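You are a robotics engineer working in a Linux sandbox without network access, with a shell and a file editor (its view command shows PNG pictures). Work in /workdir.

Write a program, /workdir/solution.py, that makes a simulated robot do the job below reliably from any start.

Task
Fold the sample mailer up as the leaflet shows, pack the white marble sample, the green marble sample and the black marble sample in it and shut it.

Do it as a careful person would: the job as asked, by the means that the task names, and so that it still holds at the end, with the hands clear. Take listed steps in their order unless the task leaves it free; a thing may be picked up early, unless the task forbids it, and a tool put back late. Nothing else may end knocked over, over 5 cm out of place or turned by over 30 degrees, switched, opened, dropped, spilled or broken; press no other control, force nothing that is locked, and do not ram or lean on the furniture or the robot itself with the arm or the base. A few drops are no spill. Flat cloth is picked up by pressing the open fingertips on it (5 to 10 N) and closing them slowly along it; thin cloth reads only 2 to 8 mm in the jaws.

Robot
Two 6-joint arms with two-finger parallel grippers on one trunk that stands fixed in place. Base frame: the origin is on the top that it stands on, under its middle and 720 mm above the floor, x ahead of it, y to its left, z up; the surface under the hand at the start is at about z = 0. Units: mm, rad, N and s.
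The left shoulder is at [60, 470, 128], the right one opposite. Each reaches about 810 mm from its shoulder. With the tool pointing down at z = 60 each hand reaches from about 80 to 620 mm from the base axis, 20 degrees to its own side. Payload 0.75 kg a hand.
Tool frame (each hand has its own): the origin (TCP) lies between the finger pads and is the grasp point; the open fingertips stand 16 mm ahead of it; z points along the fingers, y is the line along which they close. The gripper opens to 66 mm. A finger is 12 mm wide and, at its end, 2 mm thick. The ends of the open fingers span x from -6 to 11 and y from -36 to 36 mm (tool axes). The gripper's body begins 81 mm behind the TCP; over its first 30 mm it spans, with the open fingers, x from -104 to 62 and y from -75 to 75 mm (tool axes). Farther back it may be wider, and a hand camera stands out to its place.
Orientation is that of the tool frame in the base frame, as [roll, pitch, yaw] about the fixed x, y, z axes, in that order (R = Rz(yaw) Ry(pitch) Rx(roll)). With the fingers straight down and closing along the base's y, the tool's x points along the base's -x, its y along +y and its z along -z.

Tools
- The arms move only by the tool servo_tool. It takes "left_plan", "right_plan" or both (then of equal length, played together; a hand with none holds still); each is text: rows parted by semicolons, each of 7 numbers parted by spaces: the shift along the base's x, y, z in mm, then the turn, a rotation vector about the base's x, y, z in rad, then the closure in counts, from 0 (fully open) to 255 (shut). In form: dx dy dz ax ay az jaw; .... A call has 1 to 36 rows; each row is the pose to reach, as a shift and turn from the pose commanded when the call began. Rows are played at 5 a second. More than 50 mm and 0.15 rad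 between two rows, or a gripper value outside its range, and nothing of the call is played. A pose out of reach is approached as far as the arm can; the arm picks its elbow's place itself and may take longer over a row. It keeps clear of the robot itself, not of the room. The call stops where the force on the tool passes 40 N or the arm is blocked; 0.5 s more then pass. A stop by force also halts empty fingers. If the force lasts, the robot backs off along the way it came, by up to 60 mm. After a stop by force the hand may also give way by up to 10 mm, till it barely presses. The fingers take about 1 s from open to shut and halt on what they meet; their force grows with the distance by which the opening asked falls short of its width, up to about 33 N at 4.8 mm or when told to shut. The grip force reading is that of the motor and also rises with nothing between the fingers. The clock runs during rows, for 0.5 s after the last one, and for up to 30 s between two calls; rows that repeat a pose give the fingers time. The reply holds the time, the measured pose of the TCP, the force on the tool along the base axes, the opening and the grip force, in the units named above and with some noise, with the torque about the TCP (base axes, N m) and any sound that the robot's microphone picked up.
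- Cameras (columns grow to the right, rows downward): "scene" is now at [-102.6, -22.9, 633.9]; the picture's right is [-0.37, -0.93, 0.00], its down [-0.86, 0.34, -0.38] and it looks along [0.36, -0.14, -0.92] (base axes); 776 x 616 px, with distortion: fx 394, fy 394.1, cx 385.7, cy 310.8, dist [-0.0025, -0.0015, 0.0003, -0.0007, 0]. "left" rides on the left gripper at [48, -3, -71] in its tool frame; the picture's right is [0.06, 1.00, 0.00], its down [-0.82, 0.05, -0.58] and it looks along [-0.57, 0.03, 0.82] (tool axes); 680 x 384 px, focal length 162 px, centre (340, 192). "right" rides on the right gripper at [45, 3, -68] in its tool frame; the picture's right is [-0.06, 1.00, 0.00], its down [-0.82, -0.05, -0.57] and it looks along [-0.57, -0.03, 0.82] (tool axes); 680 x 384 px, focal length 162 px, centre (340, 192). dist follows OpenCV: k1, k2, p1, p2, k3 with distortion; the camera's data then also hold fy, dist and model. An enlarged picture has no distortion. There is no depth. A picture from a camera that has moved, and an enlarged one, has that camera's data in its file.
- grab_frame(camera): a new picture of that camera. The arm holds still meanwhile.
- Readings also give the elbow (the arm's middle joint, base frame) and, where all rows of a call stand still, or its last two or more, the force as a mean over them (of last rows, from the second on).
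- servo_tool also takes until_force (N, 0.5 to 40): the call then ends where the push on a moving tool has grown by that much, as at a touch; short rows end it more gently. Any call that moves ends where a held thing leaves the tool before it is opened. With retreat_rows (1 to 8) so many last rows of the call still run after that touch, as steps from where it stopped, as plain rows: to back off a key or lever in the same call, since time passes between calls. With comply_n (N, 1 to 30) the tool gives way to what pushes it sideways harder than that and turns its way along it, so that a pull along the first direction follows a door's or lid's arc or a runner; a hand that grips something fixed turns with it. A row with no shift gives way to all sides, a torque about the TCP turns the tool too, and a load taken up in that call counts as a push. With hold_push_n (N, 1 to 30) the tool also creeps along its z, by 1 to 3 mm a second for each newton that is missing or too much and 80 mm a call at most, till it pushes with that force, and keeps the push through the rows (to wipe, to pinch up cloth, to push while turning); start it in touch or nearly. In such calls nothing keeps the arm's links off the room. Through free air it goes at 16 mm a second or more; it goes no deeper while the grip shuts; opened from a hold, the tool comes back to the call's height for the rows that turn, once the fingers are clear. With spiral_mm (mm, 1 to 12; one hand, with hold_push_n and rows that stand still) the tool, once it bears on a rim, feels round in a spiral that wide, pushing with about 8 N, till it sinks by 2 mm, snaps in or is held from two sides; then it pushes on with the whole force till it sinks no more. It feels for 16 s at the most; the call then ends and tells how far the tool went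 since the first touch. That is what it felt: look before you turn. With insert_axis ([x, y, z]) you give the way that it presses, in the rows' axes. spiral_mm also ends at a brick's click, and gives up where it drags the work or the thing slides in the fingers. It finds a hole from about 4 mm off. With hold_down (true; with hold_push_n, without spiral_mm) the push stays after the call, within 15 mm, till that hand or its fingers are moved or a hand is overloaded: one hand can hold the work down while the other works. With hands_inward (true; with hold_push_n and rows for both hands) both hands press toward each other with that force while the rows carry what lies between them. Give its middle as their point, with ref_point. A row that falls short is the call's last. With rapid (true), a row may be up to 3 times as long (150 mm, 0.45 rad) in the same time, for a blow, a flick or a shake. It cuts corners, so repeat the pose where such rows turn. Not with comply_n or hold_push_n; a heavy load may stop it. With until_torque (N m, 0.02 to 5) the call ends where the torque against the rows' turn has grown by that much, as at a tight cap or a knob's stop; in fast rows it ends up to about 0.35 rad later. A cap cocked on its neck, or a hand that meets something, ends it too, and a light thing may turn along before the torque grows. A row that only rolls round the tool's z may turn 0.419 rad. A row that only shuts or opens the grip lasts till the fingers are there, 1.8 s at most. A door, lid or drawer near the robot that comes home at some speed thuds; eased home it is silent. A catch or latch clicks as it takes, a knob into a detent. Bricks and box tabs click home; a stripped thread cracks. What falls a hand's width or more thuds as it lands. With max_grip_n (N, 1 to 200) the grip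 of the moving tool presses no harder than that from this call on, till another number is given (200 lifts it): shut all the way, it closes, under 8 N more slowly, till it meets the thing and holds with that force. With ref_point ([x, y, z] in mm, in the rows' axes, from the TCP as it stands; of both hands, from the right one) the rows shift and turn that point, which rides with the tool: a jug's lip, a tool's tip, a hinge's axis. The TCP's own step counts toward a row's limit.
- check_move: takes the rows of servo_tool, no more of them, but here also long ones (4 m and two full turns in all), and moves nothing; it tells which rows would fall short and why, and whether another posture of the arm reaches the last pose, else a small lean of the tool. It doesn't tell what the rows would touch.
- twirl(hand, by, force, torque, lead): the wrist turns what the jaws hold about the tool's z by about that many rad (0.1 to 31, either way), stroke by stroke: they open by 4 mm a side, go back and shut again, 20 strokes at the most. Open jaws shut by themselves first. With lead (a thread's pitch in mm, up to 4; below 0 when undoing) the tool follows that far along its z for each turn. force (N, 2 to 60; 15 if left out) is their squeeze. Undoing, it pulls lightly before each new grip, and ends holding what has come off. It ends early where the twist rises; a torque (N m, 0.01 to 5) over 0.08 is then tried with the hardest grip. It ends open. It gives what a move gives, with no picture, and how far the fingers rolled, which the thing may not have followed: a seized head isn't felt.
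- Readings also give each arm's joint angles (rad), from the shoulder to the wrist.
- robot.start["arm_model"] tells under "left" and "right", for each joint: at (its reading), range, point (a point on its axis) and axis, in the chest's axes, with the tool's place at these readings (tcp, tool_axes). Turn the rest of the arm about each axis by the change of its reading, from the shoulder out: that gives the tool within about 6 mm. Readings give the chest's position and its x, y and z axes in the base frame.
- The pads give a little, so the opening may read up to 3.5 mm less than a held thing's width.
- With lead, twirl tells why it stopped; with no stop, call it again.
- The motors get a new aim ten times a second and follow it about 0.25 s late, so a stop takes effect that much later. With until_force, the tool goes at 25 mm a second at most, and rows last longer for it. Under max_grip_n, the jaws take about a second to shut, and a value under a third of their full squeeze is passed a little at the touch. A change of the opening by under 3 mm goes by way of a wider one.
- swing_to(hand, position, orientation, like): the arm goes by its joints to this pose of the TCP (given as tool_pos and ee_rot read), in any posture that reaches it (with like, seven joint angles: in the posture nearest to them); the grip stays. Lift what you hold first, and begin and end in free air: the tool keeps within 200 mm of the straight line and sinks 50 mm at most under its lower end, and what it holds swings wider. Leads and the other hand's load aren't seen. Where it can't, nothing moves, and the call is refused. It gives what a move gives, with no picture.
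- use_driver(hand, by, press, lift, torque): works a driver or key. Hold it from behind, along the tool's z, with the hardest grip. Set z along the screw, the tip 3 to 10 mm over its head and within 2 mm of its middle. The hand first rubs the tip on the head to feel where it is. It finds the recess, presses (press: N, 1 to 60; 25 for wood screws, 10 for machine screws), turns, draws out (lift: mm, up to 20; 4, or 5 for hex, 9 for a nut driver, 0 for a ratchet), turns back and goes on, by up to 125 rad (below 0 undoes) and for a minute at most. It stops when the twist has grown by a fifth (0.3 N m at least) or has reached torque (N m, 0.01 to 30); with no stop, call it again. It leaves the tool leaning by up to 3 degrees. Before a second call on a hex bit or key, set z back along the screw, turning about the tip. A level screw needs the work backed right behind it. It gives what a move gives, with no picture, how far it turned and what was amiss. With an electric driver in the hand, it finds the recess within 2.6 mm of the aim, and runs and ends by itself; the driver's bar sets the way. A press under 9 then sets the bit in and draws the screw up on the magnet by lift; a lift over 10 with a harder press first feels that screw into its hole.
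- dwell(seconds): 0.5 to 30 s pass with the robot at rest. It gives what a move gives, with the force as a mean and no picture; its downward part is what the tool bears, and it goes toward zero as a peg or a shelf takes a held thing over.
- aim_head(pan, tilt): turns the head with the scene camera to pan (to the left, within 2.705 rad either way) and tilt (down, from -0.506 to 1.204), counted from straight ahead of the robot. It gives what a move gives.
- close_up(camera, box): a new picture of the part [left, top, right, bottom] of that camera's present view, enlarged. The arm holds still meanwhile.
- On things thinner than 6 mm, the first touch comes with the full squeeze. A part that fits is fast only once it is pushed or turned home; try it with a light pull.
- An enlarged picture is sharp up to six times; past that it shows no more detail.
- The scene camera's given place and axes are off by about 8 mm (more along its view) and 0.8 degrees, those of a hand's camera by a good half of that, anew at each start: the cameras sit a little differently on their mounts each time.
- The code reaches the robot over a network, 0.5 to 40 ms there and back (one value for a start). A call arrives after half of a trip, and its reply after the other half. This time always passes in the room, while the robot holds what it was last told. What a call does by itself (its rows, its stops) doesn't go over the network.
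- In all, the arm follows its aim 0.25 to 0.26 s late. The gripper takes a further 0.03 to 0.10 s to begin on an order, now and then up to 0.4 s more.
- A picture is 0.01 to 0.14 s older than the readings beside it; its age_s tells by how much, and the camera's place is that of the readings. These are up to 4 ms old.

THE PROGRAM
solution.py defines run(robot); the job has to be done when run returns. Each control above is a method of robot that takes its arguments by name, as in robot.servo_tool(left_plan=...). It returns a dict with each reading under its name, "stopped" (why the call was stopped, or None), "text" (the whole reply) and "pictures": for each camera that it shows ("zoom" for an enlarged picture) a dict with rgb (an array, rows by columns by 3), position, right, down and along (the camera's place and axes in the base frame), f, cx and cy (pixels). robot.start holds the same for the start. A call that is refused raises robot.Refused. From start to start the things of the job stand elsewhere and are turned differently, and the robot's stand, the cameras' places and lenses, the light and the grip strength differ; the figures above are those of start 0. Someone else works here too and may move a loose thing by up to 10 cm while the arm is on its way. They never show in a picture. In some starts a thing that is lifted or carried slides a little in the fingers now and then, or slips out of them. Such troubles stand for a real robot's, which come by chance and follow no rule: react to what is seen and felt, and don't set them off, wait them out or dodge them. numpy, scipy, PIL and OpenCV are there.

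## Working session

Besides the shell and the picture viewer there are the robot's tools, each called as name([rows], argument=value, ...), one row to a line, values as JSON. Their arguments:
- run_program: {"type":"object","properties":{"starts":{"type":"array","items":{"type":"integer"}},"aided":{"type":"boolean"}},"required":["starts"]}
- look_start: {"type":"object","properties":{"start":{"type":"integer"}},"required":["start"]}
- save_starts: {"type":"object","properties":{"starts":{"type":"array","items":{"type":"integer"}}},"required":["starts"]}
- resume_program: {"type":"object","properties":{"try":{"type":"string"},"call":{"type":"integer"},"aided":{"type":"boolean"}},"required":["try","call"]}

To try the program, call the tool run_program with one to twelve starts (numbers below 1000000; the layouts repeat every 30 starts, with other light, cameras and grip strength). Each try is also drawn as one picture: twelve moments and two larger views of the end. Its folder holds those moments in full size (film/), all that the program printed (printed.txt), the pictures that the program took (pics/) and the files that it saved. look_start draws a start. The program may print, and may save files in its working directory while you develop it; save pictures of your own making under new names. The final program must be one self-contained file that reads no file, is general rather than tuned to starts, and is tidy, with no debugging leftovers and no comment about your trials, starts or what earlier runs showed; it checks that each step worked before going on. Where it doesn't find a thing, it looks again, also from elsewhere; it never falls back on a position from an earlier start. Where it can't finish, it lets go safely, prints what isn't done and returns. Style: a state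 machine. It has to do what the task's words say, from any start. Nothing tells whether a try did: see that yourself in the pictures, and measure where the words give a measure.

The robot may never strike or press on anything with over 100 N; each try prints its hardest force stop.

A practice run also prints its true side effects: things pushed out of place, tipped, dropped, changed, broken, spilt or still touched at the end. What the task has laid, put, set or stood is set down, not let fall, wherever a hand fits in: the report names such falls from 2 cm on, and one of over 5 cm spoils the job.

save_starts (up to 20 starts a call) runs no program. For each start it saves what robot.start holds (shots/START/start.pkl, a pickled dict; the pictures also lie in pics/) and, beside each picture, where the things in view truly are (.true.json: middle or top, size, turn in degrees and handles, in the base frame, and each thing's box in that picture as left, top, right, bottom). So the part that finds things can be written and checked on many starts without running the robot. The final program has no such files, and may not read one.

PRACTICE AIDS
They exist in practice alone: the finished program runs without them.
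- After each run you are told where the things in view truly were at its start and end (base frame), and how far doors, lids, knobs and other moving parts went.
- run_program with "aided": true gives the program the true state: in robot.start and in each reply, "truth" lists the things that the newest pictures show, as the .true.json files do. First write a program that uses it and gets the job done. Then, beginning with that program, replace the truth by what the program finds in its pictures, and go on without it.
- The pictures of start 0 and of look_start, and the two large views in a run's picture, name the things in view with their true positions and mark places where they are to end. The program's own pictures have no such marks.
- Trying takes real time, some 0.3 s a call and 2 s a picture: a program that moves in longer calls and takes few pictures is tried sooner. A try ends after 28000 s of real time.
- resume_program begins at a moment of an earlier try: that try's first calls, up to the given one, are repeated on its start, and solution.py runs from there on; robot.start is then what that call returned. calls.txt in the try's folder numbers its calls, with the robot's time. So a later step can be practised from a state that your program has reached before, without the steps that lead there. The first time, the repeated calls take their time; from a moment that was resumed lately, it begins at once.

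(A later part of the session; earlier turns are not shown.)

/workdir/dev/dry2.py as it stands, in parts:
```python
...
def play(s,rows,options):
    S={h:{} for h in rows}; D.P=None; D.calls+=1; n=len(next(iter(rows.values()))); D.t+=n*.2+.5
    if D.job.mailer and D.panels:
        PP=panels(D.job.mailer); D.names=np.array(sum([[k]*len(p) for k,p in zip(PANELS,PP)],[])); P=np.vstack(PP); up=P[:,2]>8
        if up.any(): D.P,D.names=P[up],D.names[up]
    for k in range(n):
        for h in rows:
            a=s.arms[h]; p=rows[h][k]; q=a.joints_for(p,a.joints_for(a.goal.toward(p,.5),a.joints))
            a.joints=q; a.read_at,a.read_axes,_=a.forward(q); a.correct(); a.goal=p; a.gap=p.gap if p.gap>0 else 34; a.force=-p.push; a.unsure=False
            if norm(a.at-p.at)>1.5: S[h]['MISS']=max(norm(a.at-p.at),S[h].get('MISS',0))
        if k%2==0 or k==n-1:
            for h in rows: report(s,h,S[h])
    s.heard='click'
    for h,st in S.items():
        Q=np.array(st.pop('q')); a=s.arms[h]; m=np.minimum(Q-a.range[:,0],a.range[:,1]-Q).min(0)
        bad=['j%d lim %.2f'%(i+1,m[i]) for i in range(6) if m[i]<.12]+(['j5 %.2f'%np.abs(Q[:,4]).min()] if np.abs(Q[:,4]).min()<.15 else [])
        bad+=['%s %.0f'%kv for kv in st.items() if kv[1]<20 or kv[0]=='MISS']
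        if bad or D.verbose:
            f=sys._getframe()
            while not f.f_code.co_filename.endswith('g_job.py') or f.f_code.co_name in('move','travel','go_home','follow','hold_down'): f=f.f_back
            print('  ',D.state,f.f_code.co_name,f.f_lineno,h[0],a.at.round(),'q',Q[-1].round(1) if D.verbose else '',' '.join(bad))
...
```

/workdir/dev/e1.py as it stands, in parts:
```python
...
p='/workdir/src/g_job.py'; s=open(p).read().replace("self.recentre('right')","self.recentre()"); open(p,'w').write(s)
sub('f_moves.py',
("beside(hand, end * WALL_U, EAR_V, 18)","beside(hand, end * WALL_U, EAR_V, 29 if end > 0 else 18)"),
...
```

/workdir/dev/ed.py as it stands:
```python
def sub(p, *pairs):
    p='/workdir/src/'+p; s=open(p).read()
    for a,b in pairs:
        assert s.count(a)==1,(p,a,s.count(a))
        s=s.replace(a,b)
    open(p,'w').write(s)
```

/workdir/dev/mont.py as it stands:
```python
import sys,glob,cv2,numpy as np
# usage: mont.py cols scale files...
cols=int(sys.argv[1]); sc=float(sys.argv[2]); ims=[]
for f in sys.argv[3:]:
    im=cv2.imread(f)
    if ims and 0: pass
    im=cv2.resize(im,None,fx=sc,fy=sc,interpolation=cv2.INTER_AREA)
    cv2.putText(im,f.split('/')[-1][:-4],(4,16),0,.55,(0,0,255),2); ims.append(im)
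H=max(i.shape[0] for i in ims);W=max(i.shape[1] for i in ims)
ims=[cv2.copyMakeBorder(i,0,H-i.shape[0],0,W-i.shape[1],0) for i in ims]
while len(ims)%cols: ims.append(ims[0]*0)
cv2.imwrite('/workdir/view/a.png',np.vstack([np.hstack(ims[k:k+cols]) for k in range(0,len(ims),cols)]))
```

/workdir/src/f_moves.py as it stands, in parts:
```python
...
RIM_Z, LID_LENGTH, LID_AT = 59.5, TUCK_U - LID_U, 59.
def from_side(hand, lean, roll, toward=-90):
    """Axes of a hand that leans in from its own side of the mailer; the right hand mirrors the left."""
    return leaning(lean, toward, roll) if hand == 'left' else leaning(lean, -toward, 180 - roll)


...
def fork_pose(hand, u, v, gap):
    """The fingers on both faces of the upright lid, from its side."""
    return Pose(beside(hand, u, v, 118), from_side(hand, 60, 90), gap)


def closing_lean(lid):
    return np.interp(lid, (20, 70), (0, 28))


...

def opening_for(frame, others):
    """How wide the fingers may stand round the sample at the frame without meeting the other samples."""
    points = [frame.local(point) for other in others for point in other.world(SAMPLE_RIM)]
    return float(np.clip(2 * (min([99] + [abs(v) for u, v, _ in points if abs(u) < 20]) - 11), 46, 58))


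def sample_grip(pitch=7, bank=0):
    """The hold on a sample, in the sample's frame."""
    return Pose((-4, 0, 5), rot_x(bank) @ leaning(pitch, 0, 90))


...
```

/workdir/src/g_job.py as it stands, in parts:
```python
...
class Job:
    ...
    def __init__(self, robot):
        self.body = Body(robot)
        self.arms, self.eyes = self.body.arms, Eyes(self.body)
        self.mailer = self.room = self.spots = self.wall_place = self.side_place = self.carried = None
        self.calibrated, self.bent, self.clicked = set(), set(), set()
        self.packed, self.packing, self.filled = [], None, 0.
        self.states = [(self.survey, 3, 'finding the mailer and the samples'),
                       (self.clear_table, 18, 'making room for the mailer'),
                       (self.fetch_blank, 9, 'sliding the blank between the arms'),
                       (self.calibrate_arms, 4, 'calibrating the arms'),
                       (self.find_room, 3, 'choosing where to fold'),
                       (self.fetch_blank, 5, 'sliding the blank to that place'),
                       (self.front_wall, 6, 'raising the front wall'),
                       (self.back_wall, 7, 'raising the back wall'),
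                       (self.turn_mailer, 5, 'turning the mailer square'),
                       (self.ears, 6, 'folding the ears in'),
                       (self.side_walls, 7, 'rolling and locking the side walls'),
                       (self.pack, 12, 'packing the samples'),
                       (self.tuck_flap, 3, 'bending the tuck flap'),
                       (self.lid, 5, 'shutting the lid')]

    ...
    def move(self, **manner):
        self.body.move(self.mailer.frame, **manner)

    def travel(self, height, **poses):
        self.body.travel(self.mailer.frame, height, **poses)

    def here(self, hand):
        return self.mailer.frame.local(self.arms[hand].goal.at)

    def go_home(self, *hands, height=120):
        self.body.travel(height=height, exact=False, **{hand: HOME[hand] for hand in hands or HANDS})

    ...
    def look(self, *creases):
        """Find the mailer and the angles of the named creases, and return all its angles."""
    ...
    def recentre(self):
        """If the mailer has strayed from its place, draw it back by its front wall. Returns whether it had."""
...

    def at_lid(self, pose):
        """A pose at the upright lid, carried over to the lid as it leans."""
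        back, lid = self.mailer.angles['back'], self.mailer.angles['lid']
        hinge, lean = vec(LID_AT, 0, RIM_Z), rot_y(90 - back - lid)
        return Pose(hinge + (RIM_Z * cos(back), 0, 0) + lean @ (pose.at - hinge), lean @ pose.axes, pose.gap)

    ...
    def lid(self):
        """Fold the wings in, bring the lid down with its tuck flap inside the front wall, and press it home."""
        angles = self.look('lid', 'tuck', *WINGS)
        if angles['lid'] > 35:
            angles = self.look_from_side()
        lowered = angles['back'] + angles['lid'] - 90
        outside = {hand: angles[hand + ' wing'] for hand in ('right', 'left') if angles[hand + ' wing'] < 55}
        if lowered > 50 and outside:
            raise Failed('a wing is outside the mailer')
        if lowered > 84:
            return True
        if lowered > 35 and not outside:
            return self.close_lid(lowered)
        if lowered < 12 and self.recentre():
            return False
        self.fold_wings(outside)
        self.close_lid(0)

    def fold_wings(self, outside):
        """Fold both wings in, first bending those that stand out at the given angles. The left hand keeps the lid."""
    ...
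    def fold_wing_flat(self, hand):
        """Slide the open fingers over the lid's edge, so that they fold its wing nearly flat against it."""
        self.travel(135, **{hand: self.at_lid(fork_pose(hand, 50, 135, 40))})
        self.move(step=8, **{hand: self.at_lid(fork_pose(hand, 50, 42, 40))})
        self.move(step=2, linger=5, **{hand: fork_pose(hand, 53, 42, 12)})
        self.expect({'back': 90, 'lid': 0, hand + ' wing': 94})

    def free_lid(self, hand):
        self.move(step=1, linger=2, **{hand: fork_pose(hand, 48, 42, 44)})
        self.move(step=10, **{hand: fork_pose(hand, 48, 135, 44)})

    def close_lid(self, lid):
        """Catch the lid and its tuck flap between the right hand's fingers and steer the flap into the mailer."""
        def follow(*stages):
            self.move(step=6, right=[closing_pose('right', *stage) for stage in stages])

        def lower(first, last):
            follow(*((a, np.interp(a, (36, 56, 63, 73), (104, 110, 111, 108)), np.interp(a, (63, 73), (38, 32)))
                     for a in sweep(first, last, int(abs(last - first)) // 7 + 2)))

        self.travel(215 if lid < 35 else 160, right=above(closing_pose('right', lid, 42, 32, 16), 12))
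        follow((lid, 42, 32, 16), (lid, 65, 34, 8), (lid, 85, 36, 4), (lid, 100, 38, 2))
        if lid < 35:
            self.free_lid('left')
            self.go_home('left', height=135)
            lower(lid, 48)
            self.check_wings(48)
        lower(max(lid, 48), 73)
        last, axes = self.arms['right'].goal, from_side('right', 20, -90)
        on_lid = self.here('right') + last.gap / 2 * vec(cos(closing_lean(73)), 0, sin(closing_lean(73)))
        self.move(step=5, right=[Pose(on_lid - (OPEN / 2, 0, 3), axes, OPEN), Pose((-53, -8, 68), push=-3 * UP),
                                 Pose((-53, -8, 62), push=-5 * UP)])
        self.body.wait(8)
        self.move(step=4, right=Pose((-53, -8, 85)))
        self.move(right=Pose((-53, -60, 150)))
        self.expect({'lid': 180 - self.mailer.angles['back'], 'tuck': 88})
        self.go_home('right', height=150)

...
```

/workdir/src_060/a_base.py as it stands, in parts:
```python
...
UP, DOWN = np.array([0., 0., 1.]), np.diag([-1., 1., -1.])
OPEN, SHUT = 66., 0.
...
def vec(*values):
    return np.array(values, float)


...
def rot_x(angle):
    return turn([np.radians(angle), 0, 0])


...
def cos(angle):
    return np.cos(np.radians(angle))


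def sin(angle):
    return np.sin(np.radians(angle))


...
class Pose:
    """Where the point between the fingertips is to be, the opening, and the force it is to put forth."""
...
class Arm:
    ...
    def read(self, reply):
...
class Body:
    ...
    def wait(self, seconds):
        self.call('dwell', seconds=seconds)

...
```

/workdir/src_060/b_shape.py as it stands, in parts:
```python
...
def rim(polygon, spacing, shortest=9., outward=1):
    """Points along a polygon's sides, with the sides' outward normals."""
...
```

resume_program(try="063_start101", call=651, aided=true)

```text
start 101: the program ran to its end; ended at 1114 s after 49 calls; force stops 0; side effects: mailer lid is still touched; mailer left dust is still touched; picture: runs/064_start101/film.png
truly, at the start (base frame, mm): sample mailer middle [98.0, -298.0, 2.0], turned -86.0 degrees; marble sample middle [264.0, -32.0, 8.0], turned 88.0 degrees; sample mailer inside top [102.0, -298.0, 3.0], turned -86.0 degrees; marble sample middle [328.0, 62.0, 8.0], turned -142.0 degrees; marble sample middle [353.0, -52.0, 8.0], turned 77.0 degrees; tumbler barrel middle [415.0, 425.0, 50.0], turned -90.0 degrees; thumb nut middle [395.0, 315.0, 8.0], turned 90.0 degrees; barrel lid middle [295.0, 315.0, 13.0], turned -90.0 degrees; tumbler frame middle [365.0, 663.0, 48.0], turned -90.0 degrees; leaflet middle [628.0, 640.0, 133.0], turned -90.0 degrees; sample mailer right lid wing middle [275.0, -385.0, 2.0], turned to 0.0 degrees (shut 90.0, open 0.0); leaflet middle [498.0, -245.0, 133.0], turned -89.0 degrees; sample mailer right back ear middle [190.0, -402.0, 2.0], turned to 0.0 degrees (shut 90.0, open 0.0); sample mailer tuck flap middle [348.0, -281.0, 2.0], turned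 to -0.0 degrees (shut 90.0, open 0.0); sample mailer lid middle [268.0, -287.0, 2.0], turned to -0.0 degrees (shut 90.0, open 0.0); sample mailer back wall middle [184.0, -292.0, 2.0], turned to -0.0 degrees (shut 90.0, open 0.0)
truly, at the end (base frame, mm): sample mailer middle [200.0, 6.0, 2.0], turned -90.0 degrees; marble sample middle [205.0, 52.0, 11.0], turned 178.0 degrees; sample mailer inside top [204.0, 6.0, 3.0], turned -90.0 degrees; marble sample middle [205.0, 5.0, 11.0], turned -180.0 degrees; marble sample middle [204.0, -43.0, 11.0], turned -180.0 degrees; sample mailer left lid wing middle [259.0, 63.0, 115.0], turned to 166.6 degrees (shut 90.0, open 0.0); sample mailer lid middle [265.0, 7.0, 114.0], turned to 1.2 degrees (shut 90.0, open 0.0); sample mailer right lid wing middle [244.0, -66.0, 116.0], turned to 100.9 degrees (shut 90.0, open 0.0); sample mailer tuck flap middle [251.0, 7.0, 188.0], turned to 45.6 degrees (shut 90.0, open 0.0); sample mailer left wall top middle [200.0, 91.0, 60.0], turned to 80.8 degrees (shut 90.0, open 0.0); sample mailer left back ear middle [234.0, 92.0, 31.0], turned to 89.5 degrees (shut 90.0, open 0.0); sample mailer right wall top middle [201.0, -79.0, 60.0], turned to 81.4 degrees (shut 90.0, open 0.0); sample mailer back wall middle [259.0, 7.0, 31.0], turned to 85.4 degrees (shut 90.0, open 0.0); sample mailer left inner wall middle [200.0, 88.0, 32.0], turned to 98.4 degrees (shut 90.0, open 0.0); sample mailer right back ear middle [235.0, -79.0, 31.0], turned to 89.5 degrees (shut 90.0, open 0.0); sample mailer left outer wall middle [200.0, 95.0, 31.0], turned to 89.6 degrees (shut 90.0, open 0.0)
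truly, parts that move: sample mailer right lid wing turns from 90 (shut) to 0 (open) degrees: 0 at the start, -3.7 to 168.6 on the way, 100.9 at the end; sample mailer right back ear turns from 90 (shut) to 0 (open) degrees: 0 at the start, -21.9 to 126.8 on the way, 89.5 at the end; sample mailer tuck flap turns from 90 (shut) to 0 (open) degrees: -0 at the start, -8.2 to 103.1 on the way, 45.6 at the end; sample mailer lid turns from 90 (shut) to 0 (open) degrees: -0 at the start, -0.2 to 7.3 on the way, 1.2 at the end; sample mailer back wall turns from 90 (shut) to 0 (open) degrees: -0 at the start, -0.1 to 145.9 on the way, 85.4 at the end; sample mailer right outer wall turns from 90 (shut) to 0 (open) degrees: -0 at the start, -0.2 to 90.3 on the way, 89.5 at the end; sample mailer left lid wing turns from 90 (shut) to 0 (open) degrees: 0 at the start, -3.6 to 166.9 on the way, 166.6 at the end; sample mailer left back ear turns from 90 (shut) to 0 (open) degrees: 0 at the start, -21.9 to 129.3 on the way, 89.5 at the end
```

```bash
cd /workdir; grep "STATE tuck" runs/063_start101/log.txt; cut -c1-150 runs/064*/log.txt; ls runs/064*/pics/*zoom.png | tr '\n' ' '
```

```text
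#631 t1007 STATE tuck_flap cpu 51
#650 t1045 STATE tuck_flap cpu 52
#651 t0 STATE lid cpu 1
#652 t0   look (203.3 8.7 0.3) bare 30 l=-8 t=76 lw=-4 rw=-4
#652 t0      true (205.0 8.0 1.0) lbe=90 lfe=90 liw=98 low=90 lwt=81 rlw=1
#675 t1092    w fold_wing_flat 1810 llw=55 rlw=136 l=4 | r F[-3. -3.  0.] g40.7
#679 t1094    w fold_wing_flat 1811 llw=54 rlw=160 l=4 bw=85 | r F[-1. -1. -1.] g19.0
#680 t1095 !! free_wing:1744<fold_wings:1803<lid:1788 stopped in row 4 (right hand): the held thing left the tool; the commanded pose is now the measu
#688 t1106    w fold_wing_flat 1810 llw=143 rlw=168 l=2 bw=85 | l F[-2.  4.  0.] g40.8
#692 t1109    w fold_wing_flat 1811 llw=167 rlw=168 l=2 bw=85 | l F[-2. -0.  1.] g12.1
#696 t1111    w free_lid 1815 llw=167 rlw=143 l=1 bw=85 | r F[ 2.  2. -1.] g44.1
#700 t1114    w free_lid 1816 llw=167 rlw=101 l=1 bw=85 | r F[ 2.  1. -1.] g43.9
#700 t1114 END cpu 2
#700 t1114      true (200.0 6.0 0.0) bw=85 l=1 lbe=90 liw=98 llw=167 low=90 lwt=81 rbe=90 rlw=101 rwt=81 tf=46
#700 t1114 [('(205.0 52.0 178.0)', 11.0, 0, (np.float64(5.0), np.float64(46.0))), ('(205.0 5.0 -180.0)', 11.0, 0, (np.float64(5.0), np.float64(-1.0)))
runs/064_start101/pics/707_zoom.png runs/064_start101/pics/708_zoom.png runs/064_start101/pics/730_zoom.png runs/064_start101/pics/734_zoom.png runs/064_start101/pics/743_zoom.png runs/064_start101/pics/747_zoom.png runs/064_start101/pics/751_zoom.png runs/064_start101/pics/755_zoom.png 
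```

```bash
cd /workdir; ls runs/064_start101/pics | grep png | tr '\n' ' '; python3 dev/mont.py 2 0.8 runs/064_start101/pics/736_right.png runs/064_start101/pics/753_right.png runs/064_start101/pics/734_zoom.png runs/064_start101/pics/751_zoom.png
```

```text
707_zoom.png 708_zoom.png 730_zoom.png 731_left.png 732_right.png 734_zoom.png 735_left.png 736_right.png 743_zoom.png 744_left.png 745_right.png 747_zoom.png 748_left.png 749_right.png 751_zoom.png 752_left.png 753_right.png 755_zoom.png 756_left.png 757_right.png 
```

View /workdir/view/a.png

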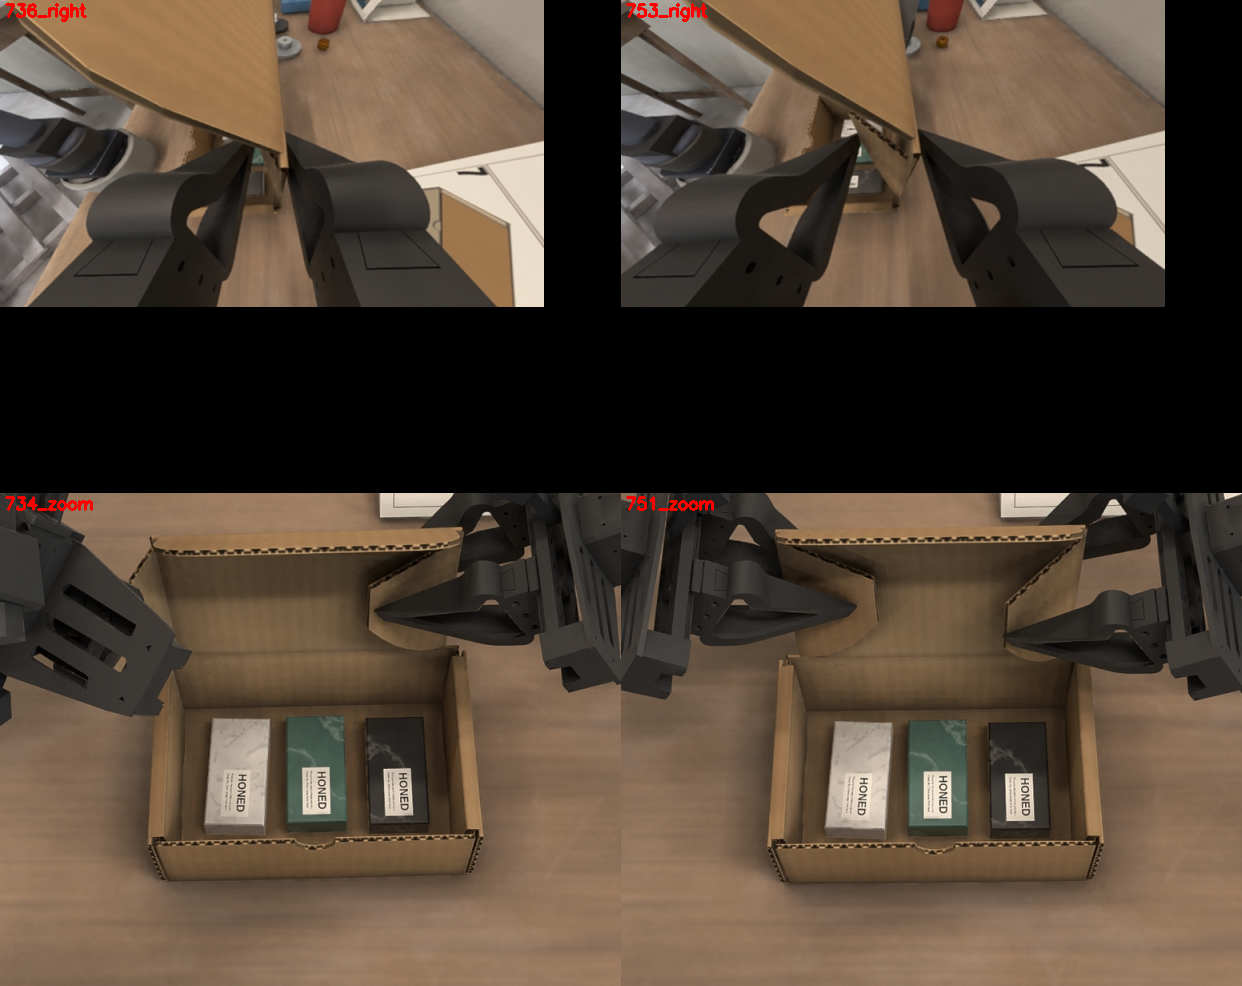

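```bash
cd /workdir/dev; python3 - <<'E'
from ed import sub
sub('g_job.py',
('''        self.packed, self.packing, self.filled = [], None, 0.
''','''        self.packed, self.packing, self.filled, self.lid_down = [], None, 0., False
'''),
('''                       (self.tuck_flap, 3,''','''                       (self.close_up_samples, 2, 'pushing the samples together'),
                       (self.tuck_flap, 3,'''),
('''    def at_lid(self, pose):''','''    def close_up_samples(self):
        """Push the outer samples to the middle one, so that the lid's wings find room beside them."""
        self.look('back')
        for side in (1, -1):
            self.travel(90, left=nudging_pose(side, 66, 40))
            self.move(step=5, left=[nudging_pose(side, v, z) for v, z in ((72, 26), (72, 12), (53, 12), (58, 30))])
        self.move(left=nudging_pose(-1, 50, 90))
        self.go_home('left')
        return True

    def at_lid(self, pose):'''),
('''        if lowered > 84:
            return True
        if lowered > 35 and not outside:
            return self.close_lid(lowered)
        if lowered < 12 and self.recentre():
            return False
        self.fold_wings(outside)
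        self.close_lid(0)
''','''        if lowered > 73 and self.lid_down:
            return True
        if lowered < 12 and self.recentre():
            return False
        if lowered > 73:
            self.travel(130, right=pressing_pose(100))
        elif lowered > 35 and not outside:
            self.lower_lid(lowered)
        else:
            self.fold_wings(outside)
            self.lower_lid(0)
        self.press_lid()
'''),
('''fork_pose(hand, 50, 42, 40)''','''fork_pose(hand, 50, 45, 40)'''),
('''fork_pose(hand, 53, 42, 12)''','''fork_pose(hand, 53, 45, 12)'''),
('''        self.move(step=1, linger=2, **{hand: fork_pose(hand, 48, 42, 44)})
        self.move(step=10, **{hand: fork_pose(hand, 48, 135, 44)})
''','''        """Open the fingers only as they draw back, lest the wing's edge wedge against them."""
        self.move(step=3, **{hand: [fork_pose(hand, 51, 47, 26), fork_pose(hand, 50, 56, 30), fork_pose(hand, 48, 66, 44)]})
        self.move(step=10, **{hand: fork_pose(hand, 48, 135, 44)})
'''),
('''    def close_lid(self, lid):''','''    def lower_lid(self, lid):'''),
('''        last, axes = self.arms['right'].goal, from_side('right', 20, -90)
        on_lid = self.here('right') + last.gap / 2 * vec(cos(closing_lean(73)), 0, sin(closing_lean(73)))
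        self.move(step=5, right=[Pose(on_lid - (OPEN / 2, 0, 3), axes, OPEN), Pose((-53, -8, 68), push=-3 * UP),
                                 Pose((-53, -8, 62), push=-5 * UP)])
        self.body.wait(8)
        self.move(step=4, right=Pose((-53, -8, 85)))
        self.move(right=Pose((-53, -60, 150)))
''','''        on_lid = self.here('right') + self.arms['right'].goal.gap / 2 * vec(cos(closing_lean(73)), 0, sin(closing_lean(73)))
        self.move(step=5, right=Pose(on_lid - (OPEN / 2, 0, 3), pressing_pose(0).axes, OPEN))

    def press_lid(self):
        """Press the lid home with one fingertip, and feel whether it goes down to the rim."""
        self.lid_down = False
        self.move(step=5, right=[pressing_pose(68, 3), pressing_pose(62, 5)])
        self.body.wait(8)
        self.lid_down = self.arms['right'].at[2] < RIM_Z + 5
        self.move(step=4, right=pressing_pose(85))
        self.move(right=Pose((-53, -60, 150)))
'''))
sub('f_moves.py',
('''def opening_for(''','''def pressing_pose(z, force=0):
    """The right hand's rear fingertip on the lowered lid; the other is out in front of the mailer."""
    return Pose((-53, -8, z), from_side('right', 20, -90), OPEN, -force * UP)


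def nudging_pose(side, v, z):
    """The open hand in the mailer, leaning away from a side wall, with its outer fingertip at v and z."""
    lean = rot_x(22 * side)
    return Pose((0, side * v, z) - lean @ vec(0, side * OPEN / 2, 0) * (1, 1, -1), lean @ sample_grip().axes, OPEN)


def opening_for('''))
E
python3 - <<'E'
exec(open('/workdir/dev/rl.py').read())
for s in (1,-1):
    p=nudging_pose(s,72,12); print(p.at,p.axes[:,2]*100,[p.at+k*33*p.axes[:,1] for k in (1,-1)])
E
grep -n "raise_side" ../runs/063_start94/trace.txt | cut -c1-220 | sed 's/<side_walls:1584//' | sed -n 9,34p
```

```text
[ 0.  41.4 24.4] [ 12.2  37.2 -92. ] [array([-0. , 10.8, 12. ]), array([ 0. , 72. , 36.7])]
[  0.  -41.4  24.4] [ 12.2 -37.2 -92. ] [array([ -0. , -72. ,  36.7]), array([  0. , -10.8,  12. ])]
466:#477 t752 raise_side:1658 | r [-30.  -72.1  92.8] e[ 1.6 -1.1 -2. ] F[-0. -3.  0.] g65.9
467:#479 t755 raise_side:1659 grab_frame
468:#480 t755 raise_side:1659 grab_frame
469:#481 t758 raise_side:1660 | r [ -30.  -195.4   95.6] e[-0.4 -1.1 -3.6] F[ 1.  2. -1.] g65.9
528:#540 t868 raise_side:1653 | l [-30.  205.7  38.4] e[ 0.7 -2.6  6.5] F[-1.  2.  9.] g65.5
529:#541 t869 raise_side:1653 | l [-30.  205.7  38.4] e[ 1.4 -3.3  6.1] F[-2.  3. 16.] g63.9
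530:#542 t870 raise_side:1653 | l [-30.  205.7  38.4] e[ 1.  -3.6  5.1] F[-4.  3. 26.] g62.8
531:#543 t870 raise_side:1653 | l [-30.  205.7  38.4] e[ 1.3 -4.2  4.7] F[-5.  6. 31.] g62.7
532:#544 t872 raise_side:1654 | r [-56.6 -51.8  38. ] e[-1.7  2.   1.7] F[ 1.  3. -1.] g2.0
533:#545 t874 raise_side:1655 | l [-24.2 172.1  43.6] e[0. 0. 0.] F[-0.  2.  5.] g64.9
549:#563 t904 raise_side:1653 | l [-30.  205.7  38.4] e[ 0.9 -3.2  6.3] F[-1.  6. 14.] g64.4
550:#564 t905 raise_side:1653 | l [-30.  205.7  38.4] e[ 1.  -3.2  5.4] F[-2.  2. 20.] g63.2
551:#565 t906 raise_side:1653 | l [-30.  205.7  38.4] e[ 1.2 -2.9  4.9] F[-6.  5. 31.] g62.1
552:#566 t907 raise_side:1653 | l [-28.  201.5  44.6] e[0. 0. 0.] F[-2.  5.  7.] g63.9
566:#582 t936 raise_side:1653 | l [-30.  205.7  38.4] e[ 3.1 -4.6  1.5] F[1. 0. 7.] g64.3
567:#583 t937 raise_side:1653 | l [-30.  205.7  38.4] e[0.8 1.5 0.8] F[ 2. -2.  3.] g64.2
568:#584 t938 raise_side:1653 | l [-30.  205.7  38.4] e[0.8 1.2 0.6] F[0. 3. 5.] g64.3
569:#585 t938 raise_side:1653 | l [-30.  205.7  38.4] e[1.2 0.6 0.2] F[0. 4. 7.] g64.2
570:#586 t940 raise_side:1654 | r [-56.6 -51.8  38. ] e[-1.2  1.5  1.2] F[ 1.  3. -1.] g1.7
571:#587 t941 raise_side:1655 | l [-30.  173.8  36.1] e[-2.5  5.  -1.9] F[-0.  3.  2.] g64.9
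572:#588 t942 raise_side:1656 | r [-56.6 -48.   34. ] e[ 0.9 -1.8  0.7] F[ 0. -3. -0.] g1.7
573:#589 t943 raise_side:1657 | r [-56.6 -48.   34.7] e[ 0.6 -1.  -2.3] F[ 0.  2. 14.] g1.7
574:#590 t947 raise_side:1658 | l [-30.   72.1  92.8] e[-3.6  4.1 -0.1] F[-1.  4.  1.] g65.2
575:#592 t951 raise_side:1659 grab_frame
576:#593 t951 raise_side:1659 grab_frame
577:#594 t954 raise_side:1660 | l [-30.  195.4  95.6] e[-5.   3.9 -2.8] F[ 0. -1. -0.] g65.2
```

```bash
cd /workdir; awk '{n=substr($1,2)+0} n>=528 && n<=650' runs/063_start94/log.txt | grep -v "wait\|!!" | cut -c1-190 | sed 's/ \(fw\|bw\|..e\|.[io]w\|.wt\)=[0-9]*//g' | head -24; for r in 93 94 95 96 97 98 99 100 101 102 107 119; do grep -A5 "STATE find_room" runs/063_start$r/log.txt | grep true | head -1 | cut -c15-; done; grep -h "STATE fetch_blank\|STATE find_room" runs/063*/log.txt | awk '{printf "%s ", substr($4,1,2)}'
```

```text
#533 t854 STATE side_walls cpu 46
#534 t854   look (192.7 5.3 2.9) bare 0 b=84 lo=-0 lt=-1 li=3 ro=89
#534 t854      true (192.0 2.0 2.0)
#545 t874 FAILED raise_side:1655<side_walls:1584 a hand was stopped: stopped in row 4 (left hand): the force on the tool passed its limit at 42 N (the readings are from after the stop); the 
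#555 t889 STATE side_walls cpu 47
#556 t889   look (193.9 2.9 1.3) bare 0 b=84 lo=3 lt=5 li=2 ro=90
#556 t889      true (193.0 1.0 1.0)
#566 t907 FAILED raise_side:1653<side_walls:1584 a hand was stopped: stopped in row 1 (left hand): the force on the tool passed its limit at 49 N (the readings are from after the stop); the 
#576 t922 STATE side_walls cpu 48
#577 t922   look (197.2 2.3 -0.2) bare 0 b=84 lo=3 lt=6 li=-1 ro=90
#577 t922      true (196.0 2.0 -1.0)
#618 t1002 STATE side_walls cpu 50
#619 t1002   look (200.3 1.4 -0.8) bare 0 b=85 ro=89 lo=90
#619 t1002      true (199.0 -3.0 -2.0)
#619 t1002 STATE pack cpu 50
#620 t1002   look (200.4 1.4 -0.8) bare 0 b=85
#620 t1002      true (199.0 -3.0 -2.0)
#622 t1002   samples white 0.94 (129.1 214.7 86.4) green 0.86 (66.8 262.6 86.6) black 0.82 (15.9 247.5 86.6) black 0.78 (266.9 371.9 0.8) white 0.61 (535.6 -84.4 81.9)
#622 t1002      true (134.0 212.0 -94.0) (72.0 260.0 86.0) (21.0 246.0 86.0)
#624 t1010   samples white 0.96 (130.2 213.7 86.4) black 0.82 (51.5 161.6 63.0) black 0.80 (212.5 154.3 115.1) green 0.72 (68.5 260.9 87.0)
#624 t1010      true (134.0 212.0 -94.0) (72.0 260.0 86.0) (21.0 246.0 86.0)
#626 t1011   samples white 0.96 (130.7 214.0 86.7) black 0.82 (57.8 173.8 63.6) green 0.81 (69.4 260.5 89.0) black 0.80 (199.7 172.9 116.2)
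#626 t1011      true (134.0 212.0 -94.0) (72.0 260.0 86.0) (21.0 246.0 86.0)
#648 t1037 STATE pack cpu 53
 true (61.0 263.0 92.0) (120.0 261.0 -89.0) (1.0 261.0 -89.0)
 true (140.0 259.0 -98.0) (72.0 260.0 86.0) (21.0 246.0 86.0)
 true (53.0 273.0 83.0) (107.0 276.0 -97.0) (-7.0 274.0 -97.0)
 true (66.0 273.0 97.0) (7.0 264.0 -83.0) (133.0 265.0 97.0)
 true (115.0 272.0 -86.0) (5.0 272.0 94.0) (66.0 275.0 -86.0)
 true (57.0 265.0 -93.0) (119.0 270.0 87.0) (-3.0 253.0 -93.0)
 true (2.0 272.0 88.0) (120.0 269.0 -92.0) (61.0 274.0 89.0)
 true (122.0 260.0 -90.0) (62.0 258.0 90.0) (3.0 261.0 -90.0)
 true (68.0 271.0 -90.0) (7.0 268.0 -90.0) (128.0 275.0 -89.0)
 true (133.0 264.0 92.0) (3.0 272.0 91.0) (73.0 262.0 -88.0)
 true (128.0 254.0 -84.0) (67.0 257.0 -84.0) (7.0 259.0 97.0)
 true (133.0 265.0 90.0) (73.0 263.0 -90.0) (13.0 266.0 -90.0)
fe fe fe fe fi fe fe fe fe fe fi fe fe fe fe fe fi fe fe fe fe fe fi fe fe fe fe fe fi fe fe fe fe fi fe fe fe fe fe fe fi fe fe fe fe fe fe fe fi fe fe fe fe fe fi fe fe fe fe fi fe fe fe fe fi fe fe fe fe fe fe fi fe 
```

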